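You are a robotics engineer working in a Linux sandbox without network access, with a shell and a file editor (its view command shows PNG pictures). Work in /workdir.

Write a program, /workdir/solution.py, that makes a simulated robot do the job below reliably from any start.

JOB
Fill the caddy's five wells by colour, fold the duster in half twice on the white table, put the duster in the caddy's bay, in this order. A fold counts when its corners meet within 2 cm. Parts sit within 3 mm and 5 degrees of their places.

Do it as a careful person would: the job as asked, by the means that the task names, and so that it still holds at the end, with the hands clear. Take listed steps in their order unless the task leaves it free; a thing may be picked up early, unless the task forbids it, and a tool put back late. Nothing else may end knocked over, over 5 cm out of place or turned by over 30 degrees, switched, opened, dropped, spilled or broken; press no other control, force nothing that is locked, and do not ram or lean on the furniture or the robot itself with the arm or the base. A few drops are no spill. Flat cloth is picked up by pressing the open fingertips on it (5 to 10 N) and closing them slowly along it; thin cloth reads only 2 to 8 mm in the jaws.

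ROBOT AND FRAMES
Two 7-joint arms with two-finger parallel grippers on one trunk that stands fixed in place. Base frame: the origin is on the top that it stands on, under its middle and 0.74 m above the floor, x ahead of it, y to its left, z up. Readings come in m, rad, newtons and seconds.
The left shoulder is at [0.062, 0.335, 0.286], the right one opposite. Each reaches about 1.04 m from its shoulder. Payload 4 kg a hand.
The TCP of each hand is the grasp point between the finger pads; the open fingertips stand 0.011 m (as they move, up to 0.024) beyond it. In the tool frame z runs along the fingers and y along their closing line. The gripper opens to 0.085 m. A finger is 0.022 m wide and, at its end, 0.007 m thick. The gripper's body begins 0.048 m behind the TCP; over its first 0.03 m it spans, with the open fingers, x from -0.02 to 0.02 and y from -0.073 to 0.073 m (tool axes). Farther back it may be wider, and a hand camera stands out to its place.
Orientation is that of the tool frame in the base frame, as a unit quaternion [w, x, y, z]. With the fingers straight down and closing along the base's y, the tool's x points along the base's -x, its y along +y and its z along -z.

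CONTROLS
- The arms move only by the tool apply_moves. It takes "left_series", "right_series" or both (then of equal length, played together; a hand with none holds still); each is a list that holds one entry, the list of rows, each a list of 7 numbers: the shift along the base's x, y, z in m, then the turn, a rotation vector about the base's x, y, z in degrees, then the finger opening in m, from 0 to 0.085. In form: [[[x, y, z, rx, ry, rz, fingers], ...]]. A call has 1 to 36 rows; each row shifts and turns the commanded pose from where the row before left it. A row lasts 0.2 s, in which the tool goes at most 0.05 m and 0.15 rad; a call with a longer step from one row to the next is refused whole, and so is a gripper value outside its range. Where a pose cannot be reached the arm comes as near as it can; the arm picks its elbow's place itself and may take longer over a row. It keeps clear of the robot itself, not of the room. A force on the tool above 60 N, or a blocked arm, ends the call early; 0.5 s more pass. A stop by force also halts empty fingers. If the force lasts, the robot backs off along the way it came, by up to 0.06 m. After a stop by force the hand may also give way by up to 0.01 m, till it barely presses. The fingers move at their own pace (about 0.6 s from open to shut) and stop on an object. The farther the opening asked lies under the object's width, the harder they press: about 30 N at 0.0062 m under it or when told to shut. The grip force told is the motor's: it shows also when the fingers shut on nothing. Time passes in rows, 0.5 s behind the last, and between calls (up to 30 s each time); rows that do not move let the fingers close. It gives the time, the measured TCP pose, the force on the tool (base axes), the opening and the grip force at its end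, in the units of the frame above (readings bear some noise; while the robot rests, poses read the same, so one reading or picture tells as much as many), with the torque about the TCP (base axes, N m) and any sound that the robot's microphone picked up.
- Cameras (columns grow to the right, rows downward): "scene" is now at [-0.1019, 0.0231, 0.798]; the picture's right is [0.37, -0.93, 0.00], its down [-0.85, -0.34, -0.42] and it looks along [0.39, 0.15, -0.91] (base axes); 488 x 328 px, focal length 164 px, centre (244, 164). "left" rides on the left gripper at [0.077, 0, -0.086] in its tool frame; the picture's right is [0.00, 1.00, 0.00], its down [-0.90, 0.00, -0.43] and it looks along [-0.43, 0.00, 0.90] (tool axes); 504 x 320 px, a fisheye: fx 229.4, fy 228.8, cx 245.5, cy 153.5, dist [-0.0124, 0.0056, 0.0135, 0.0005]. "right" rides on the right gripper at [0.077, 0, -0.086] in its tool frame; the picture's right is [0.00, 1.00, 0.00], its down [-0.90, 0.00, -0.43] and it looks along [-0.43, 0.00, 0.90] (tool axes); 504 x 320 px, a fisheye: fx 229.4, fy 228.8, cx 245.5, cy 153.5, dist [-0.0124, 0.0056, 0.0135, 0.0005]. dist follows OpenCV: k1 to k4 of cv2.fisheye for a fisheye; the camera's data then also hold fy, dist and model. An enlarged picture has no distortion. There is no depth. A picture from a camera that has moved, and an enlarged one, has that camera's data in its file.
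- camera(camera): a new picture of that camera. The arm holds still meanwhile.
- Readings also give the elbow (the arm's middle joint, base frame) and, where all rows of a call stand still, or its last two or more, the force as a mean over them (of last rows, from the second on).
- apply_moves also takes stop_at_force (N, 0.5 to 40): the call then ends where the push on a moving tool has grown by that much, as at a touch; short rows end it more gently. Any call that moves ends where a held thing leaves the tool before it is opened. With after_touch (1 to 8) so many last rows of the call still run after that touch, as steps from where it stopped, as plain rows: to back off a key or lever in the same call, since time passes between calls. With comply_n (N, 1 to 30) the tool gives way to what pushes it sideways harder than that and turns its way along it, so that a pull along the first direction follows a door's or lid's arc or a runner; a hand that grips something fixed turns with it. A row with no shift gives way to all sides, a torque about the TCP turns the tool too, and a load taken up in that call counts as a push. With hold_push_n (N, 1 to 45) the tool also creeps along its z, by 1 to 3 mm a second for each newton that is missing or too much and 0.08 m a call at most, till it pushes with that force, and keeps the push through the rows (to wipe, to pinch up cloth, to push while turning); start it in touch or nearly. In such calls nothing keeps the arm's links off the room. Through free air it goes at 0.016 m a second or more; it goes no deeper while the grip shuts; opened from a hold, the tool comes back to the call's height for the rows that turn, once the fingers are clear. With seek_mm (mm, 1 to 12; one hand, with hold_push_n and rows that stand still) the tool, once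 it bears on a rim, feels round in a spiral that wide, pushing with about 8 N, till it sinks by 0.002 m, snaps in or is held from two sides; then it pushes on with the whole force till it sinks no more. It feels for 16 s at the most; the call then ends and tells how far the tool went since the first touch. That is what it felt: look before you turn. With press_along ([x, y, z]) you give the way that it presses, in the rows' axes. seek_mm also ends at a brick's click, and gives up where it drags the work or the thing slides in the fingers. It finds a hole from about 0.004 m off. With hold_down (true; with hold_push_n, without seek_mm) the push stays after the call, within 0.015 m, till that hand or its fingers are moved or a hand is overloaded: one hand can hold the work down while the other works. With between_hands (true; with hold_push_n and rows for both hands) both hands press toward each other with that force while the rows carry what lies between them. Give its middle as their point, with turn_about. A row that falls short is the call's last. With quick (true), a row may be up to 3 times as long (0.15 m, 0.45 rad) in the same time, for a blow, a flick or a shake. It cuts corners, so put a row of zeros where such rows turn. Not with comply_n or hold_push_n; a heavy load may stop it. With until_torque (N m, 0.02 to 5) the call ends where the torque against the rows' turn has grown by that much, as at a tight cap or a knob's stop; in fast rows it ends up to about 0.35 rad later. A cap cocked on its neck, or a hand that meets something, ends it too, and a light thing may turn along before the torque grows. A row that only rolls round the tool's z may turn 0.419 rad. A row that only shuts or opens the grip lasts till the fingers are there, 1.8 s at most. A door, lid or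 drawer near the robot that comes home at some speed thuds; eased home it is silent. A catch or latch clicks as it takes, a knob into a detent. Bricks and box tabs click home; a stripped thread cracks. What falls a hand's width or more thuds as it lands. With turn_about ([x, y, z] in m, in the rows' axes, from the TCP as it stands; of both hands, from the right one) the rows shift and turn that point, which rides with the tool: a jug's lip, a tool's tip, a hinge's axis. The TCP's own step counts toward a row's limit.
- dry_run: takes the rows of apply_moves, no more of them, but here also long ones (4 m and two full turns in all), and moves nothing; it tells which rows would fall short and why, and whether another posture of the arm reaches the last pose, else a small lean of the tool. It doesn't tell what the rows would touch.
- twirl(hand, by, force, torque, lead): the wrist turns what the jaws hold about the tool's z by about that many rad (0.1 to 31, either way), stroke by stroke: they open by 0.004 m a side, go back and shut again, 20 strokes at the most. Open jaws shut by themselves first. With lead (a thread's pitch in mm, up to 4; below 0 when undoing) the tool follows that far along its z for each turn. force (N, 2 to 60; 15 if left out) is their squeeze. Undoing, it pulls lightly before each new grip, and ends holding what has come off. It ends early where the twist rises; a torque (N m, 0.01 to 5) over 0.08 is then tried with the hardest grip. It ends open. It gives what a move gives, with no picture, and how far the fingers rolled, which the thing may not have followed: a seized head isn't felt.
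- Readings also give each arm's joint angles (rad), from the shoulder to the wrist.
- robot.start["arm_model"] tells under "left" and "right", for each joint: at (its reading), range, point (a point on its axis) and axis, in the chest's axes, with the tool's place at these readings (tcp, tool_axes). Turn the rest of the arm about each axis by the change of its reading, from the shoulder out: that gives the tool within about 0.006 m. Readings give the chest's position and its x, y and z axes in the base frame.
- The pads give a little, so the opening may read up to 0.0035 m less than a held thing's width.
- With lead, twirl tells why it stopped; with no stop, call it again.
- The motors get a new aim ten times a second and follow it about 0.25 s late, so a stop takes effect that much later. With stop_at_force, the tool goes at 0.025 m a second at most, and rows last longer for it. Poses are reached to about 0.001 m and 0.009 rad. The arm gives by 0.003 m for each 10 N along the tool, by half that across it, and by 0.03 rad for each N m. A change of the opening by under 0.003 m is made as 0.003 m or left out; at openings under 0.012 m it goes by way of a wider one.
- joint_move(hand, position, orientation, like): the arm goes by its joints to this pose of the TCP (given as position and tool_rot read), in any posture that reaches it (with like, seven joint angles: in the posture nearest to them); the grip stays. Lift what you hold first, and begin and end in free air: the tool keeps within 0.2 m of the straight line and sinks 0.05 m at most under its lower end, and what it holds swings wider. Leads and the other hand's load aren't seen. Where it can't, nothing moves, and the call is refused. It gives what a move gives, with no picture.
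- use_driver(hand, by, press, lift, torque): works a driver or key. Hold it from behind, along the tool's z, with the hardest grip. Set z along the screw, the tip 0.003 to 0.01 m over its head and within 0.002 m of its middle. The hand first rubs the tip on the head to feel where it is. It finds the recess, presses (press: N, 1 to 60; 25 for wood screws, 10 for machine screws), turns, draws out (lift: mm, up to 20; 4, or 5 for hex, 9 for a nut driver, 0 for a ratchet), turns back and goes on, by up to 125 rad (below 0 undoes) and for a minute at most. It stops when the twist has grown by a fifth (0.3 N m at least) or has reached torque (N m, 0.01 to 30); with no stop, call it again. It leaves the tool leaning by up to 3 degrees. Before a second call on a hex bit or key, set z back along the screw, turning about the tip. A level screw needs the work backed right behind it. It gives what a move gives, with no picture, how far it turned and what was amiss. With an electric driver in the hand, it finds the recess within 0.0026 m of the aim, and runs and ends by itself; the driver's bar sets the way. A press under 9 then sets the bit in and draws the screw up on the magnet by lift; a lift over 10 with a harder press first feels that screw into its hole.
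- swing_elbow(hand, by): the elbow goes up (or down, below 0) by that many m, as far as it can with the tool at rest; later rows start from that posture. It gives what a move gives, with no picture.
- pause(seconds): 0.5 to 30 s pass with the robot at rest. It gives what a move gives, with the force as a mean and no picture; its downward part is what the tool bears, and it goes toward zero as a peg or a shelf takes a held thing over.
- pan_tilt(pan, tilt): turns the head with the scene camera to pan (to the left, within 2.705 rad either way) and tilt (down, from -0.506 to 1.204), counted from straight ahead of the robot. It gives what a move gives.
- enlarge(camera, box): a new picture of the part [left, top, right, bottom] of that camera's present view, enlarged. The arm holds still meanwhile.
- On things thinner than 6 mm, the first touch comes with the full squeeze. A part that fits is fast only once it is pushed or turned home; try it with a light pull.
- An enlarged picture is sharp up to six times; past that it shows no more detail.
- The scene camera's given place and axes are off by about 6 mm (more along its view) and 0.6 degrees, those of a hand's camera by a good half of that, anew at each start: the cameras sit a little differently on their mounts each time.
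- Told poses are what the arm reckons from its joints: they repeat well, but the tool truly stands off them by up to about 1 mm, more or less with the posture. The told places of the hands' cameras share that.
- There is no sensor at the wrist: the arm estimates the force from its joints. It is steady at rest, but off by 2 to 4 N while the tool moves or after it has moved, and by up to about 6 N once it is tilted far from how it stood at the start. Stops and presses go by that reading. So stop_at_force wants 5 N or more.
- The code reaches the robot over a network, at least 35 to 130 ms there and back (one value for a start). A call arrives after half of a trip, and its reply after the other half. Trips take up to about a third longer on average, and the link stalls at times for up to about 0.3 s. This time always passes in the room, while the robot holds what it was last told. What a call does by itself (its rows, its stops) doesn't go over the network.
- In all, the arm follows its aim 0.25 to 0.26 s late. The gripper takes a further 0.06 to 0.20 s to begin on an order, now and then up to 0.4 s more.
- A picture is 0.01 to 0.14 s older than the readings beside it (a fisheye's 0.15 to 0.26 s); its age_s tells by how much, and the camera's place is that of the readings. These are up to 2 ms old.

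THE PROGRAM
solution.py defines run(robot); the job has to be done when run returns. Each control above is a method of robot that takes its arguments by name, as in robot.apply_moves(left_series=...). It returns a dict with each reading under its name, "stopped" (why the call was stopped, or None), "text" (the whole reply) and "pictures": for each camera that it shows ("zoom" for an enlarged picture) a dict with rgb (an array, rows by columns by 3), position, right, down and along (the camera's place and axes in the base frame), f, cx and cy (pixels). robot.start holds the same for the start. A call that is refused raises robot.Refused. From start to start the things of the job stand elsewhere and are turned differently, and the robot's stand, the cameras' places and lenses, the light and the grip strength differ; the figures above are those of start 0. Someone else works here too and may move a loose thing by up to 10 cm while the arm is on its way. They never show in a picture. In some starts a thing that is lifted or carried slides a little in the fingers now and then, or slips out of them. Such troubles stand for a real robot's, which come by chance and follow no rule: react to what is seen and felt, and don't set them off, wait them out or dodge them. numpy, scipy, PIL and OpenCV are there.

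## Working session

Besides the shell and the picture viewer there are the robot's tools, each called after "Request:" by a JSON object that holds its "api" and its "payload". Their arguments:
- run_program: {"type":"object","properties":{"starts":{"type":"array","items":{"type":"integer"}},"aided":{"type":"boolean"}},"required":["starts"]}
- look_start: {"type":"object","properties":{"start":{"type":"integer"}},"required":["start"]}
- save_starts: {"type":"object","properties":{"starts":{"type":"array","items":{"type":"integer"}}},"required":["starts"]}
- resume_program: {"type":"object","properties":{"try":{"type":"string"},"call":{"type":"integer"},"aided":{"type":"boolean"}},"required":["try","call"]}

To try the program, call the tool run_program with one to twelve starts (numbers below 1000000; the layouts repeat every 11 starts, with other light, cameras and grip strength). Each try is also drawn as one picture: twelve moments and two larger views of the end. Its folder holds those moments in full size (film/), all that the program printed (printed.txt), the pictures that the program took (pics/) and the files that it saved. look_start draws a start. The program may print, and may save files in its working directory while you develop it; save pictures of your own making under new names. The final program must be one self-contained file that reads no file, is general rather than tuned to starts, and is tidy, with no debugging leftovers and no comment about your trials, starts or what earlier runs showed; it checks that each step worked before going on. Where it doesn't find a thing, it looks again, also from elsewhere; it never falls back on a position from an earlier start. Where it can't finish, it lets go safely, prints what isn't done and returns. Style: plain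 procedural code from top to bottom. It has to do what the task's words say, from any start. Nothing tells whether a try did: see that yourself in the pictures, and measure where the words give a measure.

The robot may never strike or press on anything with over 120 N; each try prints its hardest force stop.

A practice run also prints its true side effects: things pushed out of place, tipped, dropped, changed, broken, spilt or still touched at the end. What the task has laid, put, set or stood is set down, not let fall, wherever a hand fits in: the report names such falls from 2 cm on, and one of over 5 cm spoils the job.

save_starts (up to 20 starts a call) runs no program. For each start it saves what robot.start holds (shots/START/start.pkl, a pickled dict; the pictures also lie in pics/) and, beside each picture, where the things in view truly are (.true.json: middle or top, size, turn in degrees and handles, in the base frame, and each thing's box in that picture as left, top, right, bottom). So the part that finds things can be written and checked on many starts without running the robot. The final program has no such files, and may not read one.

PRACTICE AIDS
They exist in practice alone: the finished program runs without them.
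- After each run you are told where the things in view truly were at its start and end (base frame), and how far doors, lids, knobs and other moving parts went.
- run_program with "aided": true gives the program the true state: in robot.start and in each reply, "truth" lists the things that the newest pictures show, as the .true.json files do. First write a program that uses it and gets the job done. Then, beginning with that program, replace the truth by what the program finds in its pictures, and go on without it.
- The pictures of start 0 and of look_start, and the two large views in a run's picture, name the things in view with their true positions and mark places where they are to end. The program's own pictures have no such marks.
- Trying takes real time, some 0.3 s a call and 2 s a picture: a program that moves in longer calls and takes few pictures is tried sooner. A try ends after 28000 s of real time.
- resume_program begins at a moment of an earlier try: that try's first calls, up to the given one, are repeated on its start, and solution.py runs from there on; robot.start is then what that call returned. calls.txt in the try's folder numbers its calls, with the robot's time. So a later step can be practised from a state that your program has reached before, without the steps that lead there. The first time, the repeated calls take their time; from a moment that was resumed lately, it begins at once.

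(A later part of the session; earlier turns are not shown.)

```bash
cd /workdir && cat src/z_run.py && cat src/i_fold.py
```

```text
# ---------------------------------------------------------------- the job

def begin(robot):
    start = robot.start
    S.clear()
    S.update(robot=robot, now=start, aim={}, shoulder={}, lens={}, white={}, wells={}, loose={}, filled=set(),
             mount={camera: np.zeros(6) for camera in HANDS + ("scene",)},
             tall=np.zeros((0, 4)), heap=np.zeros((0, 4)), wall=True, edge=0.58)
    S["ruled out"] = []
    for hand in HANDS:
        joints = np.array(start["arm_model"][hand]["point"]) + start["chest position"]
        S["shoulder"][hand] = at(joints[0], joints[1, 2])
        S["aim"][hand] = make_pose((0, 0), 0, 0)
        resync(hand)
        S["lens"][hand] = prepare(start["pictures"][hand], hand)
        S["lens"][hand].update(tcp=np.array(start[hand + "_position"]), tool=measured_axes(hand))
    S["white"].clear()


def run(robot):
    begin(robot)
    try:
        for hand in HANDS:
            draw_in(hand)
            if abs(S["now"][hand + "_joint angles"][2]) > 0.5:
                unwind(hand)
            park(hand)
        S["now"] = robot.pan_tilt(pan=0.0, tilt=1.2)
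        S["lens"]["scene"] = look("scene")
        table = look("scene", [[x, y, 0] for x in (-0.2, 0.8) for y in (-0.75, 0.75)])
        survey_table(table)
        locate_caddy()
        trace("wells", S["wells"])
        calibrate_on_wells()
        trace("wells", S["wells"], S["mount"][S["near"]])
        survey(PARTS)
        find_open_edges(table, calibrate_on_parts())
        fill_wells()
        park(S["near"])
        dump("wells")
        fold_duster()
    except Stuck as trouble:
        print("Not done:", trouble)
# ---------------------------------------------------------------- spreading the duster
# A site is a place to pinch: its spot, the heading from the outer finger to the inner one, which stays
# where it is, the turn that lines the pinch up afterwards, and whether it takes a corner.


def end_site(seen, run, sign, angle):
    """The site nearest to a stretch of hem's first (sign 1) or last end (-1) that closes at angle to the hem, or None."""
    points, ways, free = run["points"][::sign], sign * run["ways"][::sign], run["free"][::sign]
    tips = [corner["tip"] for corner in seen["corners"] if corner["clear"] > 0.8 and np.linalg.norm(corner["tip"] - points[0]) < 0.035
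            and corner["inward"] @ toward(heading(ways[0]) + 45 * sign) > 0.9]
    extra = int(np.linalg.norm(points[0] - tips[0]) / PACE) if tips else 0
    if tips:
        points = np.vstack([np.linspace(tips[0], points[0], extra, endpoint=False), points])
        ways, free = np.pad(ways, ((extra, 0), (0, 0)), "edge"), np.pad(free, (extra, 0), "edge")
    along, inward = PINCH * toward(angle)
    count = int(along / PACE)
    first, inside = (4, 0.009) if tips and angle == 45 else (8 if tips else 5, 0.015)
    for k in range(first, len(points) - count - 4):
        if free[k - 4:k + count + 5].min() > 0.025 + inward:
            way, closing = ways[k + count // 2], heading(ways[k + count // 2]) + sign * angle
            return {"spot": points[k] + (inside if k < 6 else 0.015) * sign * left_of(way) + PINCH / 2 * toward(closing), "closing": closing, "way": way,
                    "corner": bool(tips) and k < 12, "start": (k - extra) * PACE, "used": along, "angle": angle}
    return None


def hem_holds(seen, runs):
    """Pairs of sites on one stretch of hem, with the span of cloth between them, the most promising first."""
    holds = []
    for run in runs:
        ends = ([end_site(seen, run, sign, angle) for angle in (0, 20, 45)] for sign in (1, -1))
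        options = []
        for a, b in itertools.product(*([site for site in sites if site] for sites in ends)):
            length, chord = len(run["points"]) * PACE - a["start"] - b["start"], b["spot"] - a["spot"]
            span = min(length - a["used"] - b["used"] - 0.006, np.linalg.norm(chord) + 0.01)
            merit = length + sum(0.08 * site["corner"] - 0.0003 * abs(site["angle"] - 45 * site["corner"]) for site in (a, b))
            if span > (0.115 if a["corner"] or b["corner"] else 0.15):
                sites = [dict(site, twist=wrap(heading(sign * chord) - heading(site["way"]))) for site, sign in ((a, 1), (b, -1))]
                options.append((merit, sites, span))
        holds += sorted(options, key=lambda hold: -hold[0])[:3]
    return [hold[1:] for hold in sorted(holds, key=lambda hold: -hold[0])]


def corner_holds(seen):
    """Pairs of sites at two neighbouring corners, with the span of cloth between them; first those from which whole sides hang."""
    cloth, holds = seen["places"][seen["patch"]], []
    for pair in itertools.permutations(clear_corners(seen), 2):
        chord = pair[1]["tip"] - pair[0]["tip"]
        twists = [wrap(heading(chord) + angle - heading(corner["inward"])) for corner, angle in zip(pair, (45, 135))]
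        if 0.26 < np.linalg.norm(chord) < 0.325 and np.abs(twists).max() < 25:
            sites = [{"spot": corner["tip"] + (INSET + PINCH / 2) * corner["inward"], "closing": heading(corner["inward"]),
                      "corner": True, "twist": twist, "angle": "C"} for corner, twist in zip(pair, twists)]
            sides = [cloth[np.abs((cloth - corner["tip"]) @ unit(chord)) < 0.03] - corner["tip"] for corner in pair]
            merit = min((side @ left_of(unit(chord))).max() for side in sides)
            holds.append((merit - 0.05 * all(near_any(corner, S["laid by"]) for corner in pair), sites, SIDE - 0.081))
    return [hold[1:] for hold in sorted(holds, key=lambda hold: -hold[0])]


def rim_holds(seen, corners):
    """Pairs of sites at one of the corners and far from it on the duster's rim, with the span of cloth between them."""
    inner, shade = (ndimage.distance_transform_edt(seen["patch"]) * FINE > 0.012) * 1.0, ndimage.gaussian_filter(seen["shade"], 1)
    holds = []
    for (rank, corner), length in itertools.product(enumerate(corners), (0.24, 0.21)):
        first, offs = corner["tip"] + (INSET + 0.002 if "clear" in corner else 0.022) * corner["inward"], np.arange(-60, 61, 2)
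        rays = first + np.arange(0.03, length, 0.002)[:, None, None] * toward(heading(corner["inward"]) + offs).T
        shades = read_map(seen, shade, rays)
        offs = offs[(read_map(seen, inner, rays).min(0) > 0.5) & (np.abs(shades[2:] - shades[:-2]).max(0) < 0.16)]
        for off, order in ((offs[0], 1), (offs[-1], -1)) if len(offs) else ():
            closing = heading(corner["inward"]) + off
            sites = [{"spot": first + PINCH / 2 * toward(closing), "closing": closing, "corner": True, "twist": 0},
                     {"spot": first + (length - PINCH / 2) * toward(closing), "closing": closing + 180, "corner": False, "twist": 0}]
            holds.append((length - 0.002 * off * order - 0.1 * rank, sites[::order], length - 2 * PINCH - 0.006))
    return [hold[1:] for hold in sorted(holds, key=lambda hold: -hold[0])]


def clear_corners(seen):
    """The corners that show well enough to be pinched, the best first."""
    return sorted((corner for corner in seen["corners"] if corner["clear"] > 0.85 and corner["depth"] > 0.04),
                  key=lambda corner: -corner["clear"] - 0.15 * corner["bare"] - 4 * min(corner["depth"], 0.06))


def ends_of(seen):
    """The two ends of the duster as it lies, where its corners tend to be, the more pointed one first."""
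    cloth, outline = seen["places"][seen["patch"]], outline_of(seen)[0][::4]
    apart = np.linalg.norm(outline[:, None] - outline, axis=2)
    tips = outline[list(np.unravel_index(np.argmax(apart), apart.shape))]
    near = [cloth[np.linalg.norm(cloth - tip, axis=1) < 0.07] for tip in tips]
    return [{"tip": tips[k], "inward": unit(near[k].mean(0) - tips[k]), "depth": 0.056, "bare": 1.0}
            for k in np.argsort([len(points) for points in near])]


def near_any(corner, spots):
    return any(np.linalg.norm(corner["tip"] - spot) < 0.08 for spot in spots)


def single_sites(seen, runs):
    """Sites by which one hand can draw the duster out: corners and ends, then hem, then the cloth round its middle."""
    corners = sorted(clear_corners(seen) + ends_of(seen), key=lambda corner: corner["bare"] < 0.6 or near_any(corner, S["laid by"]))
    sites = [{"spot": corner["tip"] + (INSET + PINCH / 2 if "clear" in corner else 0.04) * corner["inward"], "closing": heading(corner["inward"]),
              "corner": True, "end": "clear" not in corner} for corner in corners]
    ends = [end_site(seen, run, sign, 0) for run in sorted(runs, key=lambda run: -len(run["points"])) for sign in (1, -1)]
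    sites += sorted((site for site in ends if site), key=lambda site: not site["corner"])
    cloth = seen["places"][ndimage.binary_erosion(seen["patch"], iterations=12)]
    middle = cloth.mean(0)
    long, short = np.linalg.svd(cloth[::20] - middle, full_matrices=False)[2]
    for way in (long, -long, short, -short):
        spot = cloth[np.argmin(np.linalg.norm(cloth - middle - 0.7 * ((cloth - middle) @ way).max() * way, axis=1))]
        sites += [{"spot": spot, "closing": heading(-way) + turn, "corner": False} for turn in (90, 0)]
    return [dict(site, twist=0) for site in sites]


def tried(sites):
    """Whether these sites have been tried in vain since the duster was last laid."""
    return any(len(earlier) == len(sites) and all(np.linalg.norm(a["spot"] - b["spot"]) < 0.01 and abs(wrap(a["closing"] - b["closing"])) < 20
                                                  for a, b in zip(earlier, sites)) for earlier in S["tried"])


def lay_by(seen, lay, sites, span=None):
    """Pinches the duster at one or two sites, lets it hang and draws it out on the table; tells if there was a way to try."""
    def as_held(grips):
        held = {hand: changed(pose, (*PINCH / 2 * jaw_line(pose, site["closing"]), 0, site["twist"]), opening=0.0)
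                for (hand, pose), site in zip(grips.items(), sites)}
        return spanned(held, span) if span else held

    leads, liked = [heading(sites[0]["spot"] - seen["places"][seen["patch"]].mean(0))], kite_headings
    if span:
        leads, liked = [heading(sites[1]["spot"] - sites[0]["spot"]) - 90], lambda grips: S["edges"][0][1] + np.array([0, 90])
    for slack, leans in ((0, (0,)), (20, (0,)), (0, (-20, 0, 20)))[:4 - len(sites)]:
        choices = pinch_choices(*((site["spot"], site["closing"], PINCH) for site in sites), slack=slack, leans=leans)
        choices = [(grips, as_held(grips)) for grips in choices]
        choices = [(grips, held) for grips, held in choices if not span or gap_between(held).min() > 0.012]
        plan = plan_lay([held for _, held in choices], leads, lay, liked) if choices else None
        if plan:
            break
    else:
        return False
    grips = next(grips for grips, held in choices if held is plan["grips"])
    inward = {hand: jaw_line(pose, site["closing"]) for (hand, pose), site in zip(grips.items(), sites)}
    trace("sites", [(site["spot"].round(3).tolist(), round(site["closing"]), site.get("angle", "e" if site.get("end") else "r" if span else None), site["corner"], round(site["twist"])) for site in sites], span, slack, leans, "OVER" if lay is OVER_EDGE else "")
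    S["tried"].append(sites)
    sweeps = {hand: -0.02 * site["corner"] * inward[hand] for hand, site in zip(grips, sites)}
    if pinch(grips, seen, 10, {hand: PINCH / 2 * way for hand, way in inward.items()}, sweeps=sweeps):
        S["shares"] = S["shares"] + [share_open(seen)] if span else []
        if follow(plan):
            S["tried"].clear()
    at_corner = [hand for hand, site in zip(grips, sites) if site["corner"] and holding(hand) and S["aim"][hand][2] < 0.06]
    others = [hand for hand in grips if hand not in at_corner and S["aim"][hand][2] < 0.06]
    if others:
        move_together({hand: changed(S["aim"][hand], z=min(S["aim"][hand][2], 0.038)) for hand in others})
        let_go(*others, opening=0.03)
    if at_corner:
        unpinch({hand: -turned(inward[hand], S["aim"][hand][3] - grips[hand][3]) for hand in at_corner}, 0.07, 0.012)
    return True


def spread(seen):
    """Makes one move toward a flat duster: by two places on its rim while that opens it further, else by one."""
    runs, shares, ends = hem_runs(seen), S["shares"] + [share_open(seen)], ends_of(seen)
    patience = 5 if shares[-1] > 0.85 else 3
    holds = []
    if len(shares) <= patience or max(shares[-patience:]) > max(shares[:-patience]) + 0.03:
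        corners = [corner for corner in clear_corners(seen) if corner["bare"] > 0.6]
        if np.linalg.norm(ends[0]["tip"] - ends[1]["tip"]) > 0.35:
            corners += [end for end in ends if not near_any(end, [corner["tip"] for corner in corners])]
        corners.sort(key=lambda corner: not near_any(corner, S["laid by"]))
        pairs = corner_holds(seen)
        holds = [(OVER_EDGE, *hold) for hold in pairs]
        for sites, span in pairs + hem_holds(seen, runs)[:9] + (rim_holds(seen, corners)[:8] if shares[-1] > 0.3 else []):
            holds += [(lay, sites, span) for lay in (OVER_EDGE, SHEET if all(site["corner"] for site in sites) else FLAPPING)]
    holds += [(KITE, [site]) for site in single_sites(seen, runs)]
    if not any(lay_by(seen, *hold) for hold in holds if not tried(hold[1])):
        if not S["tried"]:
            raise Stuck("the duster can't be pinched where it lies")
        S["tried"].clear()


# ---------------------------------------------------------------- folding the duster

def plan_first_fold(seen, corners):
    """The plan to lift a flat duster by the middles of two facing edges and lay it doubled, or None.

    The pinches sit a little in the half that ends on top, which has the shorter way round the fold.
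    """
    for lay in (STRIP_SWUNG, STRIP_OVER_EDGE, STRIP)[0 if S["wall"] else 1:]:
        plans = []
        for a, b in creases_of(seen, np.array([corner["tip"] for corner in corners])):
            leads, span = heading(b["spot"] - a["spot"]) + np.array([90, -90]), np.linalg.norm(b["spot"] - a["spot"]) - 0.03
            choices = pinch_choices(*((edge["spot"] + 0.016 * edge["inward"], leads[0], 0.04) for edge in (a, b)))
            plan = plan_lay(choices, leads, lay, lambda grips: [0, 180])
            if plan:
                shift = -0.003 * turned(plan["way"], -plan["turn"])
                plans.append(dict(plan, stops=[spanned(stop, span) for stop in plan["stops"]],
                                  grips={hand: changed(pose, shift) for hand, pose in plan["grips"].items()}))
        if plans:
            return min(plans, key=lambda plan: plan["cost"])
    return None


# The table's edge gives room for a finger under the cloth, so that a hand can take all its layers by their faces.
END_BITE, CORNER_BITE = 0.016, 0.024  # how far in from an edge and from a corner's tip the fingertips are set
DRAWN_IN = 0.01  # about how much more cloth the jaws draw in as they shut

# The fingertips' way from one end of the doubled duster to the other: share, height, how far the hand is tipped back, opening.
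< truncated lines 246-322 >
...[1 - k]), END_BITE) for k in (0, 1)]


def over_the_fold(grip, corners):
    """The stops by which the grip lays its end of the doubled duster, which lies at corners, on the other one."""
    near, far = corners[[2, 3]][::1 - 2 * grip["end"]]
    out = unit(near - far)
    start, goal = (corner + grip["inside"] * left_of(out) + bite * out for corner, bite in ((near, -END_BITE), (far, END_BITE)))
    turn = wrap(heading(corners[1] - corners[2]) + heading(corners[0] - corners[3]) - heading(out) - heading(grip["out"]) - 180)
    scale = np.linalg.norm(goal - start) / 0.266
    return [edgewise(start + share * (goal - start), z * scale, grip["yaw"] + share * turn, grip["lean"], turned(grip["out"], share * turn),
                     np.clip(tilt, -grip["ahead"], grip["tilt"]), opening) for share, z, tilt, opening in OVER_THE_FOLD]


def drawn_back(pose):
    return changed(pose, -0.04 * axes_of(pose)[:, 2])


def plan_second_fold(corners, least_tilt=45):
    """The grip at the table's edge by which one end of the doubled duster can be laid on the other, or None."""
    for k, end in enumerate(ends_of_strip(corners)):
        for ahead, grip in itertools.product(range(55, least_tilt - 11, -10), face_grips(*end, least_tilt)):
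            grip = dict(grip, end=k, ahead=ahead, inside=(grip["spot"] - corners[2 + k]) @ left_of(end[1]))
            stops = over_the_fold(grip, corners)
            if clear_at_brink(grip["hand"], through(grip["shut"][-1], stops + [drawn_back(stops[-1])])):
                return grip
    return None


def slide_strip(seen, corners):
    return slide_to_brink(seen, corners, S["edges"][-1], ends_of_strip(corners), lambda tips: plan_second_fold(tips, 55))


def second_fold(corners, grip):
    """Lays one end of the doubled duster on the other, watching how far the lower half is dragged along.

    Gives the way that its back then faces and which of the back's corners is the closed one, or None.
    """
    hand, out = grip["hand"], grip["out"]
    trace("fold", 2)
    trace("second", hand, grip["spot"], out, grip["tilt"], grip["lean"], grip["ahead"])
    if not (move(hand, *over_the_fold(grip, corners)[:5], step=0.015) and holding(hand)):
        return None
    stops = over_the_fold(grip, dragged(corners, out))
    if not (move(hand, *stops[5:-1], step=0.012) and holding(hand)):
        return None
    glance("over")
    move(hand, *stops[-1:] * 3, drawn_back(stops[-1]), step=0.012)
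    return out, int((corners[0] - corners[3]) @ left_of(out) > 0)


def neat(seen, way, folds):
    """The corners of the duster, its back facing way, if it lies neatly folded that many times; else None."""
    corners = folded_corners(seen, way)
    if corners is None:
        return None
    sides = sides_of(corners)
    trace("neat", folds, sides, share_open(seen))
    over = sides - np.array([SIDE / folds, SIDE / 2] * 2)
    return corners if -0.025 < over.min() and over.max() < 0.02 else None


def corners_meet(seen, corners, tip):
    """Whether the free corners of the pack, at tip, lie close enough together, if need be after a stroke that presses them down."""
    corner = {"tip": tip, "inward": unit(corners.mean(0) - tip)}
    gap = corner_gap(seen, corner)
    if 0.014 < gap < 0.035 and any(stroke(None, [corner], inset, 0, 0.036) for inset in (0.034, 0.04, 0.046, 0.054)):
        gap = corner_gap(seen, corner)
    return gap < 0.018


# ---------------------------------------------------------------- into the bay

# From here on the pack's corners begin with the closed one, so that the third is the free one.
# The fingertips' way up from the table's edge: how far out, how high, and how far the hand is tipped.
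FROM_BRINK = ((0.0, 0.03, 55), (-0.015, 0.08, 45), (-0.05, 0.14, 25), (-0.11, 0.215, 0))
# Their way along a diagonal of the bay: how far the held corners are past its middle, how high, and how far the hand is tipped ahead.
ONTO_BAY = ((-0.075, 0.221, 0), (-0.074, 0.181, 10), (-0.023, 0.147, 20), (0.031, 0.095, 35), (0.068, 0.048, 45), (0.102, 0.027, 45))
BESIDE = 0.052  # how far beside the free corners the far hand holds the pack to pass it on


def holds_on_pack(corners):
    """Where the pack is held (place, way out, bite): at its free corners, or beside them where only the far hand reaches an edge."""
    tip, sides = corners[2], [unit(corners[2] - corners[k]) for k in (3, 1)]
    if len(S["edges"]) > 1:
        return [(tip, unit(sum(sides)), CORNER_BITE)]
    return [(tip - BESIDE * along, out, END_BITE) for along, out in (sides, sides[::-1])]


def way_into_bay(pose, bite):
    """The way and the stops by which the near hand, from which the pack hangs in pose, lays it in the bay; None if there is none."""
    hand, (middle, (along, away)) = S["near"], bay_frame()
    options = []
    for way, turn, most in itertools.product((unit(away + along), unit(away - along), unit(along - away), unit(-along - away)), (90, -90), (45, 35)):
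        yaw = wound(hand, edgewise(middle, 0.1, heading(way) + turn, pose[4], way, 0, 0))[3]
        stops = [edgewise(middle + (ahead - bite) * way, z, yaw, pose[4], way, min(tilt, most), 0.0) for ahead, z, tilt in ONTO_BAY]
        poses = through(stops[0], stops[1:] + [drawn_back(stops[-1])])
        if fits(hand, np.vstack([stops[0], poses]), obstacles(duster=False), 0.04, 0.005) and gap_to_table(poses).min() > 0.01:
            options.append((abs(yaw - pose[3]) + 300 * (way @ away < 0) - 10 * most, way, stops))
    return min(options, key=lambda option: option[0])[1:] if options else None


def passing_on(grip, tip):
    """The poses in which the far hand offers the pack, its free corners up, and the near hand takes them; None if there are none."""
    far, near, out = grip["hand"], S["near"], grip["out"]
    bite, aside = (tip - grip["spot"]) @ out, (tip - grip["spot"]) @ left_of(out)
    beside, things = np.sign(aside) * left_of(out), obstacles(duster=False)
    facing = 90 if near == "left" else -90
    for lean, place, off in itertools.product((15, 30, 45), ((0.33, 0.0), (0.38, 0.0), (0.28, 0.0)), (0, 30, -30)):
        offer = wound(far, edgewise(place, 0.24, grip["yaw"] + facing + off - heading(beside),
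                                    grip["lean"] - 45 * np.sign(toward(grip["yaw"]) @ beside), out, 0, 0))
        shift = np.array([abs(aside) - bite, abs(aside) + bite]) / np.sqrt(2)
        take = wound(near, edgewise(place + shift[0] * toward(facing + off), 0.24 + shift[1] - CORNER_BITE - DRAWN_IN, facing + off, lean, out, 0, 0))
        both = {far: np.array([offer, offer, drawn_back(offer)]), near: np.array([drawn_back(drawn_back(take)), take, take])}
        if (all(fits(hand, poses, things, 0.06) for hand, poses in both.items()) and gap_between(both).min() > 0.004
                and way_into_bay(take, CORNER_BITE + DRAWN_IN)):
            return offer, take
    return None


def plan_carry(corners, least_tilt=35):
    """The grip at the table's edge by which the pack can be taken to the bay, with the stops that lift it; or None."""
    for hold in holds_on_pack(corners):
        for grip in face_grips(*hold, least_tilt):
            hand, out = grip["hand"], grip["out"]
            lift = [edgewise(grip["spot"] + off * out, z, grip["yaw"], grip["lean"], out, min(grip["tilt"], tilt), 0.0) for off, z, tilt in FROM_BRINK]
            if (hand == S["near"]) == (len(S["edges"]) > 1) and clear_at_brink(hand, through(grip["shut"][-1], lift)):
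                if way_into_bay(lift[-1], hold[2] + DRAWN_IN) if hand == S["near"] else passing_on(grip, corners[2] + DRAWN_IN * out):
                    return dict(grip, lift=lift)
    return None


def slide_pack(seen, corners):
    return slide_to_brink(seen, corners, S["edges"][0], holds_on_pack(corners), lambda tips: plan_carry(tips, 45))


def carry_pack(hand, goal):
    """Takes the hanging pack to goal, well over the things on the table; tells whether it got there in the jaws."""
    things = obstacles(duster=False)
    things[:, 2] += 0.07 * (things[:, 3] < 0.5)
    arrived = holding(hand) and travel(hand, goal, load=0.215, least=0.24, step=0.025, things=things)
    rest()
    return arrived and holding(hand)


def pass_on(grip, tip):
    """Passes the pack from the far hand to the near one; tells whether that holds it."""
    far, near, poses = grip["hand"], S["near"], passing_on(grip, tip)
    trace("pass", poses)
    if not (poses and carry_pack(far, poses[0])):
        return False
    take = changed(poses[1], opening=0.07)
    if not (travel(near, drawn_back(drawn_back(take)), least=0.3) and move(near, take, step=0.015) and holding(far)):
        return False
    peek("offered", "scene", near)
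    move(near, *[changed(take, opening=opening) for opening in (0.05, 0.03, 0.015, 0)])
    rest(1.0)
    trace("passed", width(near))
    if not holding(near):
        move(near, take, drawn_back(drawn_back(take)), step=0.015)
        return False
    opened = changed(S["aim"][far], opening=0.03)
    move(far, opened, opened, opened, drawn_back(drawn_back(opened)), step=0.015)
    peek("passed", "scene")
    park(far)
    inside = take[:2] - S["shoulder"][near][:2]
    return carry_pack(near, changed(S["aim"][near], 0.25 * unit(inside) - inside))


def carry_to_bay(corners, grip):
    """Lifts the pack by its free corners and lays it in the bay; gives the way that they face, or None."""
    hand, out = S["near"], grip["out"]
    trace("fold", 3, grip["tilt"], grip["lean"])
    tip = dragged(corners + DRAWN_IN * out, out)[2]
    bite = (tip - grip["spot"]) @ out if grip["hand"] == hand else CORNER_BITE + DRAWN_IN
    trace("bite", bite)
    if not (move(grip["hand"], *grip["lift"], step=0.015) and (grip["hand"] == hand or pass_on(grip, tip))):
        return None
    for _ in range(3):
        before, (way, stops) = bay_frame()[0], way_into_bay(S["aim"][hand], bite) or (None, None)
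        if not (stops and carry_pack(hand, stops[0])):
            return None
        trace("over the bay", way, width(hand), stops[-1])
        if not follow_caddy(look(hand)) or np.linalg.norm(bay_frame()[0] - before) < 0.005:
            break
    if not (move(hand, *stops[1:], step=0.015) and holding(hand)):
        return None
    peek("laid", hand)
    opened = changed(stops[-1], opening=0.022)
    off = drawn_back(opened)
    move(hand, opened, opened, opened, off, changed(off, z=0.13), step=0.015)
    return way


def see_in_bay():
    """Maps the duster in the bay with the near hand's camera."""
    hand = S["near"]
    if not any(view(hand, at(bay_frame()[0], 0), away, 10, (0, 30, -30, 60, -60)) for away in (0.33, 0.42)):
        raise Stuck("the duster can't be checked in the bay")
    follow_caddy(look(hand))
    middle = bay_frame()[0]
    return map_duster(look(hand, around(middle, 0.17)), around(middle, 0.14)[:, :2], 0.012)


def lies_in_bay(seen, way):
    """Whether the duster lies neatly folded within the bay's walls, its free corners toward way."""
    if not seen["patch"].any():
        return False
    (middle, axes), corners = bay_frame(), neat(seen, way, 2)
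    inside = np.all(np.abs((seen["places"][seen["patch"]] - middle) @ axes.T) < BAY / 2 + 0.005, axis=1)
    trace("in bay", inside.mean(), (seen["places"][seen["patch"]].mean(0) - middle) @ axes.T)
    return corners is not None and inside.mean() > 0.98 and corners_meet(seen, corners, corners[np.argmax(corners @ way)])


# ---------------------------------------------------------------- the duster from the heap to the bay

MOST_LOOKS = 120  # one for each move with the duster


def next_look(folds):
    """Clears the hands away and maps the duster, which has been folded that many times."""
    S["looks"] += 1
    if S["looks"] > MOST_LOOKS:
        raise Stuck("it did not come to lie neatly")
    put_down()
    seen = see_duster(0.002 + 0.003 * folds)
    trace("round", folds, share_open(seen), [] if folds else [corner["lies"] for corner in sheet_corners(seen)])
    return seen


def lay_flat():
    """Spreads the duster, smooths its corners and draws it square; gives how it was last seen and the plan for the first fold."""
    touch_ups = 0
    while True:
        seen = next_look(0)
        corners, mended = sheet_corners(seen), False
        if len(corners) == 4 and all(corner["lies"] != "hidden" for corner in corners):
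            rough, (pair, lack) = [corner for corner in corners if corner["lies"] == "rough"], slackest(corners)
            trace("lack", lack, sides_of(np.array([corner["tip"] for corner in corners])))
            if rough:
                mended = touch_ups < 3 and treat(seen, rough, uncurl if touch_ups == 2 else iron)
            elif lack > 0.006 and touch_ups < 8:
                mended = stretch(seen, pair, lack + 0.003)
            plan = None if mended or rough or lack > 0.009 else plan_first_fold(seen, corners)
            if plan:
                return seen, plan
        if not mended:
            spread(seen)
        touch_ups = touch_ups + 1 if mended else 0


def take_at_brink(seen, corners, folds, plan_grip, slide_there):
    """Slides the folded duster to the table's edge and takes it there; gives where its corners lay and the grip, or None."""
    for _ in range(8):
        grip = plan_grip(corners)
        if grip is None:
            corners = slide_there(seen, corners)
        elif take_by_faces(seen, grip):
            return corners, grip
        if corners is not None:
            seen = next_look(folds)
            corners = found_again(seen, corners)
        if corners is None:
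            break
    return None


def fold_and_stow():
    """Takes the duster from wherever it lies through both folds into the bay; tells whether it lies well there."""
    seen, plan = lay_flat()
    trace("fold", 1)
    if not (pinch(plan["grips"], seen, 7) and follow(plan)):
        return False
    let_go(*HANDS)
    S["shares"] = []
    seen = next_look(1)
    strip = neat(seen, plan["way"], 1)
    if strip is None:
        return False

    taken = take_at_brink(seen, strip, 1, plan_second_fold, slide_strip)
    laid = second_fold(*taken) if taken else None
    if laid is None:
        return False
    (back, closed), seen = laid, next_look(2)
    pack = neat(seen, back, 2)
    if pack is None or not corners_meet(seen, pack, pack[closed - 2]):
        return False

    seen = next_look(2)
    pack = found_again(seen, pack)
    if pack is None:
        return False
    taken = take_at_brink(seen, np.roll(pack, -closed, axis=0), 2, plan_carry, slide_pack)
    way = carry_to_bay(*taken) if taken else None
    if way is None:
        return False
    seen = see_in_bay()
    if lies_in_bay(seen, way):
        return True
    seen = see_in_bay()
    if seen["patch"].any():
        spread(seen)
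    return False


def fold_duster():
    S.update({"heap": np.zeros((0, 4)), "tried": [], "shares": [], "laid by": [], "looks": 0})
    while not fold_and_stow():
        pass
    put_down()
```

```bash
cd /workdir && cat src/a_head.py src/b_arm.py
```

```text
"""Fill the caddy's wells by colour, spread and fold the duster, lay it in the caddy's bay."""
import collections
import itertools

import cv2
import numpy as np
from scipy import ndimage, optimize
from scipy.spatial.distance import cdist
from scipy.spatial.transform import Rotation

HANDS = ("left", "right")
OPEN = 0.085
UP = np.array([0.0, 0.0, 1.0])

# What the program knows at the moment: the robot, its last readings and what it has seen.
S = {}


class Stuck(Exception):
    """A step that cannot be finished."""


def unit(v):
    v = np.asarray(v, float)
    return v / (np.linalg.norm(v) + 1e-12)


def wrap(deg):
    return (deg + 180.0) % 360.0 - 180.0


def heading(v):
    return np.degrees(np.arctan2(v[1], v[0]))


def toward(deg):
    return np.array([np.cos(np.radians(deg)), np.sin(np.radians(deg))])


def left_of(way):
    return np.array([-way[1], way[0]])


def turned(points, turn):
    return points @ np.array([toward(turn), toward(turn + 90)])


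def at(xy, z):
    return np.array([xy[0], xy[1], z], float)


def other(hand):
    return HANDS[1 - HANDS.index(hand)]


# ---------------------------------------------------------------- arms
# A pose is [x, y, z, yaw, lean, side, opening]: the camera's side of the tool faces the heading
# yaw, the wrist leans that way by lean and sideways by side (degrees). Yaw is not wrapped, so that
# it also tells how the wrist is wound.

UPPER_ARM, FOREARM, WRIST_TO_TCP = 0.421, 0.314, 0.3095
CELL = 0.01
MAP_X, MAP_Y = np.arange(-0.3, 0.85, CELL), np.arange(-0.95, 0.96, CELL)
MAP = np.dstack(np.meshgrid(MAP_X, MAP_Y, indexing="ij"))
POST = [([0.01, 0, 0], [0.01, 0, 0.09], 0.05), ([0, 0, 0.1], [-0.08, 0, 0.7], 0.035)]


def make_pose(xy, z, yaw, lean=0.0, side=0.0, opening=OPEN):
    return np.array([xy[0], xy[1], z, yaw, lean, side, opening], float)


def changed(pose, shift=(0, 0, 0), z=None, opening=None):
    new = pose.copy()
    new[:len(shift)] += shift
    if z is not None:
        new[2] = z
    if opening is not None:
        new[6] = opening
    return new


def axes_of(pose):
    return Rotation.from_euler("ZYX", pose[..., 3:6], degrees=True).as_matrix() * [1.0, -1.0, -1.0]


def tipping(way, angle):
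    """The turn that tips an upright tool so that its wrist leads along way."""
    return Rotation.from_rotvec(np.cross(UP, at(way, 0)) * np.radians(angle)).as_matrix()


def oriented(pose, axes):
    """The pose with the tool's axes replaced, its yaw wound as before."""
    yaw, lean, side = Rotation.from_matrix(axes * [1, -1, -1]).as_euler("ZYX", degrees=True)
    return make_pose(pose, pose[2], pose[3] + wrap(yaw - pose[3]), lean, side, pose[6])


def wrist_of(pose):
    return pose[..., :3] - WRIST_TO_TCP * axes_of(pose)[..., 2]


def bearing(hand, pose):
    """Heading of the wrist as seen from the shoulder."""
    return heading(wrist_of(pose) - S["shoulder"][hand])


def wound(hand, pose):
    """The same pose with the yaw at which the wrist is wound least."""
    new = pose.copy()
    new[3] = bearing(hand, pose) + wrap(pose[3] - bearing(hand, pose))
    return new


def measured_axes(hand):
    w, x, y, z = S["now"][hand + "_tool_rot"]
    return Rotation.from_quat([x, y, z, w]).as_matrix()


def measured(hand):
    """The pose that the readings give, with the opening last asked."""
    pose = oriented(S["aim"][hand], measured_axes(hand))
    pose[:3] = S["now"][hand + "_position"]
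    return pose


def resync(hand):
    """Takes the aim from the readings and the winding from the last joint."""
    pose = measured(hand)
    roll = np.degrees(S["now"][hand + "_joint angles"][6]) * (-1 if hand == "left" else 1)
    expected = bearing(hand, pose) + roll
    pose[3] = expected + wrap(pose[3] - expected)
    S["aim"][hand] = pose


def posture(hand, poses):
    """Elbow, wrist and the room left to the joint limits (below 0: out of reach), elbow up."""
    poses = np.atleast_2d(poses)
    shoulder, axes, wrist = S["shoulder"][hand], axes_of(poses), wrist_of(poses)
    span = wrist - shoulder
    length, flat = np.linalg.norm(span, axis=1), np.hypot(span[:, 0], span[:, 1])
    cosine = (UPPER_ARM ** 2 + length ** 2 - FOREARM ** 2) / (2 * UPPER_ARM * length)
    rise = np.arctan2(span[:, 2], flat) + np.arccos(np.clip(cosine, -1, 1))
    out = span * [1, 1, 0] / flat[:, None]
    elbow = shoulder + UPPER_ARM * (out * np.cos(rise)[:, None] + UP * np.sin(rise)[:, None])
    forearm = (wrist - elbow) / FOREARM
    bent = np.arccos(np.clip(np.sum(forearm * axes[:, :, 2], axis=1), -1, 1))
    hinge = np.cross(forearm, axes[:, :, 2])
    outward = np.cross(axes[:, :, 2], hinge)
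    roll = np.degrees(np.arctan2(np.sum(outward * axes[:, :, 1], axis=1), np.sum(outward * axes[:, :, 0], axis=1)))
    nominal = poses[:, 3] - heading(span.T)
    roll = np.radians(nominal + wrap(roll - nominal))
    room = np.min([(length - 0.255) * 5, (0.715 - length) * 5, (flat - 0.12) * 5, 1.97 - bent, bent - 0.2,
                   2.85 - np.abs(roll)], axis=0)
    return elbow, wrist, room


def tool_balls(opening):
    """Balls (x, y, z, radius in the tool frame) that cover the fingers, the gripper and its camera."""
    finger, knuckle = opening / 2 + 0.004, 0.035 + opening * 0.25
    balls = [(0, s * finger, z, 0.011) for s in (-1, 1) for z in (0.012, -0.005)]
    balls += [(0, s * (finger + 0.008), -0.028, 0.015) for s in (-1, 1)]
    balls += [(0, s * knuckle, z, 0.02) for s in (-1, 0, 1) for z in (-0.068, -0.09)]
    balls += [(0.08, s * 0.012, -0.098, 0.024) for s in (-1, 1)] + [(0.05, 0, -0.13, 0.03)]
    balls += [(0, 0, z, 0.045) for z in (-0.12, -0.17, -0.22, -0.27, -0.31)]
    return np.array(balls)


def to_segment(points, a, b):
    a, b = np.asarray(a, float), np.asarray(b, float)
    along = np.sum((points - a) * (b - a), axis=-1) / (np.sum((b - a) ** 2, axis=-1) + 1e-12)
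    return np.linalg.norm(points - a - np.clip(along, 0, 1)[..., None] * (b - a), axis=-1)


def balls_at(poses, load=0.0):
    """The tool's balls at poses; load is how far something in the jaws hangs below the TCP."""
    poses = np.atleast_2d(poses)
    balls = tool_balls(poses[:, 6].max())
    centres = poses[:, None, :3] + np.einsum("nij,kj->nki", axes_of(poses), balls[:, :3])
    radii = balls[:, 3]
    if load:
        centres = np.concatenate([centres, poses[:, None, :3] - UP * (load - 0.02)], axis=1)
        radii = np.append(radii, 0.02)
    return centres, radii


def gap_to_robot(hand, poses, load=0.0):
    """For each pose, the arm's gap to the post, the arms' feet and its own upper arm."""
    centres, radii = balls_at(poses, load)
    elbow, wrist, _ = posture(hand, poses)
    shoulder = S["shoulder"][hand]
    parts = POST + [(s * [1, 1, 0], s, 0.052) for s in S["shoulder"].values()]
    gaps = [(to_segment(centres, a, b) - r - radii).min(1) for a, b, r in parts]
    gaps.append((to_segment(centres, shoulder, elbow[:, None]) - 0.05 - radii).min(1))
    links = np.concatenate([np.linspace(elbow, wrist, 6), np.linspace(elbow, shoulder, 6)])
    gaps += [to_segment(links, a, b).min(0) - r - 0.05 for a, b, r in POST]
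    return np.min(gaps, axis=0)


def arm_balls(hand, poses):
    """Balls that cover the whole arm at each of the poses."""
    centres, radii = balls_at(poses)
    elbow, wrist, _ = posture(hand, poses)
    links = np.concatenate([np.linspace(elbow, wrist, 6), np.linspace(elbow, S["shoulder"][hand], 7)])
    return np.concatenate([centres, links.transpose(1, 0, 2)], axis=1), np.append(radii, [0.05] * 13)


def gap_between(poses):
    """The gap between the two arms, for each of the poses of both; none where one would lie across the other."""
    (a, a_radii), (b, b_radii) = (arm_balls(hand, poses[hand]) for hand in HANDS)
    gaps = (np.linalg.norm(a[:, :, None] - b[:, None], axis=3) - a_radii[:, None] - b_radii).min((1, 2))
    wrists = [wrist_of(poses[hand]) for hand in HANDS]
    swapped = [wrap(heading((wrists[0] - shoulder).T) - heading((wrists[1] - shoulder).T)) < 0 for shoulder in S["shoulder"].values()]
    return np.where(swapped[0] & swapped[1], -1, gaps)


def gaps_crosswise(poses):
    """The gap between the two arms, for each pose of the left one (rows) with each of the right one."""
    (a, a_radii), (b, b_radii) = (arm_balls(hand, poses[hand]) for hand in HANDS)
    apart = cdist(a.reshape(-1, 3), b.reshape(-1, 3)).reshape(a.shape[:2] + b.shape[:2])
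    return ((apart - a_radii[:, None, None]).min(1) - b_radii).min(2)


def beside_things(poses, things, load):
    """The tool's balls, the things (x, y, radius, height) near them and the level gaps between them."""
    centres, radii = balls_at(poses, load)
    flat = centres[..., :2].reshape(-1, 2)
    things = np.vstack([things, [9, 9, 0, 0]])
    near = np.all((things[:, :2] > flat.min(0) - 0.12) & (things[:, :2] < flat.max(0) + 0.12), axis=1)
    things = things[near | (things[:, 0] == 9)]
    beside = np.hypot(centres[:, :, None, 0] - things[:, 0], centres[:, :, None, 1] - things[:, 1]) - things[:, 2]
    return centres, radii, things, np.maximum(beside, 0)


def gap_to_things(poses, things, load=0.0):
    """Least gap between the tool at poses and things."""
    centres, radii, things, beside = beside_things(poses, things, load)
    return (np.hypot(beside, np.maximum(centres[:, :, None, 2] - things[:, 3], 0)) - radii[:, None]).min()


def gap_to_table(poses):
    """For each pose, the least height over the table of the gripper's body, its camera and the wrist."""
    centres, radii = balls_at(poses)
    return (centres[:, 6:, 2] - radii[6:]).min(1)


def lowest_clear(poses, things, load, margins):
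    """For each pose, the lowest z at which the tool passes over the things with the margin."""
    centres, radii, things, beside = beside_things(poses, things, load)
    over = (radii[None, :, None] + margins[:, None, None]) ** 2 - beside ** 2
    needed = np.where(over > 0, things[:, 3] + np.sqrt(np.maximum(over, 0)), -1).max(2)
    return (needed - centres[..., 2]).max(1) + poses[:, 2]


def fits(hand, poses, things, room=0.02, gap=0.01):
    """Whether the arm reaches all the poses without touching anything."""
    return (posture(hand, poses)[2].min() > room and gap_to_robot(hand, poses).min() > gap
            and gap_to_things(poses, things) > gap)


def line(start, end, step=0.04, turn=7.5):
    """Poses a row apart from start (left out) to end; the opening is set at once."""
    angle = np.degrees(Rotation.from_matrix(axes_of(start).T @ axes_of(end)).magnitude())
    angle = max(angle, np.abs(end - start)[3:6].max())
    count = max(1, int(np.ceil(max(np.linalg.norm((end - start)[:3]) / step, angle / turn) - 1e-6)))
    poses = np.linspace(start, end, count + 1)[1:]
    poses[:, 6] = end[6]
    return poses


def through(start, stops, step=0.04):
    stops = [start] + list(stops)
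    return np.concatenate([line(a, b, step) for a, b in zip(stops, stops[1:])])


def together(start, stops, step=0.02):
    """Poses a row apart for the hands in stops, which reach each stop at the same time."""
    paths = {hand: [] for hand in stops[0]}
    for stop in stops:
        count = max(len(line(start[hand], stop[hand], step)) for hand in paths)
        for hand in paths:
            paths[hand].append(np.linspace(changed(start[hand], opening=stop[hand][6]), stop[hand], count + 1)[1:])
        start = stop
    return {hand: np.concatenate(parts) for hand, parts in paths.items()}


def paced(poses, step, turn=0.135):
    """The way through poses (the first one left out), cut into rows of equal effort."""
    axes = axes_of(poses)
    turns = Rotation.from_matrix(axes[1:] @ axes[:-1].transpose(0, 2, 1)).magnitude()
    effort = np.maximum(np.linalg.norm(np.diff(poses[:, :3], axis=0), axis=1) / step, turns / turn)
    effort = np.concatenate([[0], np.cumsum(effort + 1e-9)])
    marks = np.linspace(0, effort[-1], int(np.ceil(effort[-1])) + 1)[1:]
    rows = np.array([np.interp(marks, effort, column) for column in poses.T]).T
    rows[:, 6] = poses[-1, 6]
    return rows


def rows_of(start, poses):
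    chain = np.vstack([start, poses])
    axes = axes_of(chain)
    turns = Rotation.from_matrix(axes[1:] @ axes[:-1].transpose(0, 2, 1)).as_rotvec(degrees=True)
    return np.hstack([np.diff(chain[:, :3], axis=0), turns, np.clip(chain[1:, 6:], 0, OPEN)]).tolist()


def series_of(paths, rows):
    return {hand + "_series": [rows_of(S["aim"][hand], poses[rows])] for hand, poses in paths.items()}


def padded(paths):
    """The paths made equally long by waiting at their ends, and that length."""
    count = max(len(poses) for poses in paths.values())
    return {hand: np.vstack([poses] + [poses[-1]] * (count - len(poses))) for hand, poses in paths.items()}, count


def in_reach(paths):
    """Asks the robot whether the hands can follow the paths from where they stand."""
    paths, count = padded(paths)
    try:
        reply = S["robot"].dry_run(**series_of(paths, np.round(np.linspace(0, count - 1, min(count, 36))).astype(int)))
    except S["robot"].Refused:
        return False
    return "fall short" not in reply["text"]


def play(paths, **options):
    """Plays the poses of one or both hands; tells whether they got to the end."""
    paths, count = padded(paths)
    for part in np.array_split(np.arange(count), -(-count // 36)):
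        S["now"] = S["robot"].apply_moves(**series_of(paths, part), **options)
        arrived = not S["now"]["stopped"]
        for hand, poses in paths.items():
            S["aim"][hand] = poses[part[-1]].copy()
            off = np.abs(measured(hand) - S["aim"][hand])
            missed = off[:3].max() > 0.008 or off[3:6].max() > 3
            if S["now"]["stopped"] or missed or "hold_push_n" in options:
                S["aim"][hand] = measured(hand)
            arrived = arrived and not missed
        if not arrived:
            return False
    return True


def move(hand, *stops, step=0.04, **options):
    return play({hand: through(S["aim"][hand], stops, step)}, **options)


def move_together(*stops, step=0.02, **options):
    return play(together(S["aim"], stops, step), **options)


def grip(hand, opening):
    return move(hand, changed(S["aim"][hand], opening=opening))


def width(hand):
    return S["now"][hand + "_width"]


def rest(seconds=0.5):
    S["now"] = S["robot"].pause(seconds=seconds)


def route(hand, start, goal, shape, things, load, least):
    """A clear way round the shoulder, as low as may be, or None; shape bends it and twists the tool."""
    shoulder = S["shoulder"][hand][:2]
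    a, b = start[:2] - shoulder, goal[:2] - shoulder
    t = np.linspace(0, 1, 31)
    bump = np.sin(np.pi * t)
    radius = np.linalg.norm(a) * (1 - t) + np.linalg.norm(b) * t + bump * (shape[0] * (1 - t) + shape[1] * t)
    poses = np.linspace(start, goal, len(t))
    poses[:, :2] = shoulder + radius[:, None] * toward(heading(a) * (1 - t) + heading(b) * t).T
    poses[:, 3] += bump * shape[2]
    poses[:, 6] = max(start[6], goal[6], width(hand))
    ease = np.minimum(1, 5 * bump)
    if S["wall"]:
        centres, radii = balls_at(poses)
        poses[1:-1, 0] -= np.maximum((centres[..., 0] + radii).max(1) + 0.005 + 0.019 * ease - S["edge"], 0)[1:-1]
    z = np.maximum(lowest_clear(poses, things, load, 0.003 + 0.019 * ease), least)
    z[[0, -1]] = np.maximum(z[[0, -1]], [start[2], goal[2]])
    run = np.concatenate([[0], np.cumsum(np.linalg.norm(np.diff(poses[:, :2], axis=0), axis=1))])
    for _ in range(12):
        poses[:, 2] = (ndimage.maximum_filter1d(z, 3) - np.abs(run[:, None] - run) * (1.0 if load else 0.4)).max(1)
        if poses[:, 2].max() > 0.5:
            return None
        tight = (posture(hand, poses)[2] < 0.03 * ease - 0.03) | (gap_to_robot(hand, poses, load) < 0.022 * ease - 0.01)
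        if not tight[1:-1].any():
            apart = gap_between({hand: poses, other(hand): S["aim"][other(hand)]}) > 0.025 * ease - 0.01
            return np.vstack([start, poses, goal]) if apart[1:-1].all() else None
        z = np.where(tight, poses[:, 2] + 0.025, z)
    return None


def travel(hand, goal, load=0.0, least=0.1, step=0.042, things=None):
    """Takes the hand to goal by a clear way; a load is kept low over open table. Tells if it got there."""
    start = S["aim"][hand]
    things = obstacles() if things is None else things
    far = np.linalg.norm(goal[:2] - start[:2]) > 0.1
    bends = (0.0, -0.14, -0.07, 0.07, 0.14) if load and far else (0.0,)
    ways = []
    for shapes in (itertools.product(bends, bends, (0, -50, 50) if load and far else (0,)),
                   ((b, b, twist) for b in (0.0, -0.08, 0.08, 0.16) for twist in (0, -45, 45))):
        for shape in shapes:
            poses = route(hand, start, goal, shape, things, load, least)
            if poses is not None:
                poses = paced(poses, step, 0.1 if load else 0.135)
                ways.append((len(poses) + (drop_risk(poses, load) if load else 0), poses))
        if ways and (load or min(way[1][:, 2].max() for way in ways) < max(start[2], goal[2]) + 0.08):
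            break
    for _, poses in sorted(ways, key=lambda way: way[0])[:5]:
        if in_reach({hand: poses}):
            return play({hand: poses})
    return False


def travel_together(goals, least, things):
    """Takes the hands to their goals, at the same time where their ways allow it. Tells if they got there."""
    def way(hand, bend, wait):
        poses = route(hand, S["aim"][hand], goals[hand], (bend, bend, 0), things, 0.0, least)
        return None if poses is None else np.vstack([S["aim"][hand]] * wait + [paced(poses, 0.042)])

    for waits in ((0, 0), (10, 0), (0, 10)) if len(goals) == 2 else ():
        for bends in sorted(itertools.product((0, -0.1, 0.1), repeat=2), key=lambda bends: np.abs(bends).sum()):
            ways = {hand: way(hand, bend, wait) for hand, bend, wait in zip(goals, bends, waits)}
            if all(poses is not None for poses in ways.values()) and gap_between(padded(ways)[0]).min() > 0.008 and in_reach(ways):
                return play(ways)
    left_over = [hand for hand, goal in goals.items() if not travel(hand, goal, least=least, things=things)]
    return all(travel(hand, goals[hand], least=least, things=things) for hand in left_over)


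def parked(hand):
    s = 1 if hand == "left" else -1
    return make_pose(S["shoulder"][hand][:2] + 0.3 * toward(60 * s), 0.38, 75 * s, -10, opening=S["aim"][hand][6])


def draw_in(hand):
    """Lifts the hand and draws it in before its shoulder, where the arm has room to swing."""
    now, shoulder = S["aim"][hand], S["shoulder"][hand][:2]
    move(hand, changed(now, z=max(now[2], 0.33)))
    move(hand, make_pose(shoulder + 0.36 * toward(np.clip(heading(now[:2] - shoulder), -35, 35)), 0.39, now[3], opening=now[6]))


def unwind(hand):
    """Parks the arm by its joints, elbow up and wrist unwound; tells whether that could be done."""
    goal, s = parked(hand), -1 if hand == "left" else 1
    x, y, z, w = Rotation.from_matrix(axes_of(goal)).as_quat()
    first = s * np.radians(bearing(hand, goal))
    try:
        S["now"] = S["robot"].joint_move(hand=hand, position=goal[:3].tolist(), orientation=[w, x, y, z],
                                         like=[first, 0.2, 0, 1.5, 0, 1.4, s * np.radians(goal[3]) - first])
    except S["robot"].Refused:
        return False
    resync(hand)
    return True


def raise_elbow(hand):
    """Swings the elbow up again where it has wandered off to the side."""
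    if np.linalg.norm(posture(hand, S["aim"][hand])[0][0] - S["now"][hand + "_elbow"]) > 0.06:
        trace("elbow", hand, posture(hand, S["aim"][hand])[0][0], S["now"][hand + "_elbow"])
        try:
            S["now"] = S["robot"].swing_elbow(hand=hand, by=0.3)
        except S["robot"].Refused:
            pass


def park(*hands):
    """Takes the hands up and aside, out of the head camera's view of the table's middle."""
    def away():
        return [hand for hand in hands if np.abs(S["aim"][hand] - parked(hand))[:3].max() > 0.01]

    for hand in away():
        raise_elbow(hand)
    travel_together({hand: parked(hand) for hand in away()}, 0.14, obstacles())
    for hand in away():
        trace("hard to park", hand, S["aim"][hand])
        draw_in(hand)
    for hand in away():
        if not travel(hand, parked(hand)) and not unwind(hand):
            raise Stuck(f"the {hand} arm can't get out of the way")
    for hand in hands:
        joints = S["now"][hand + "_joint angles"]
        if not -0.35 < joints[1] < 0.1 or abs(joints[4]) > 1:
            trace("unwind", hand, joints, unwind(hand), S["now"][hand + "_joint angles"])
```

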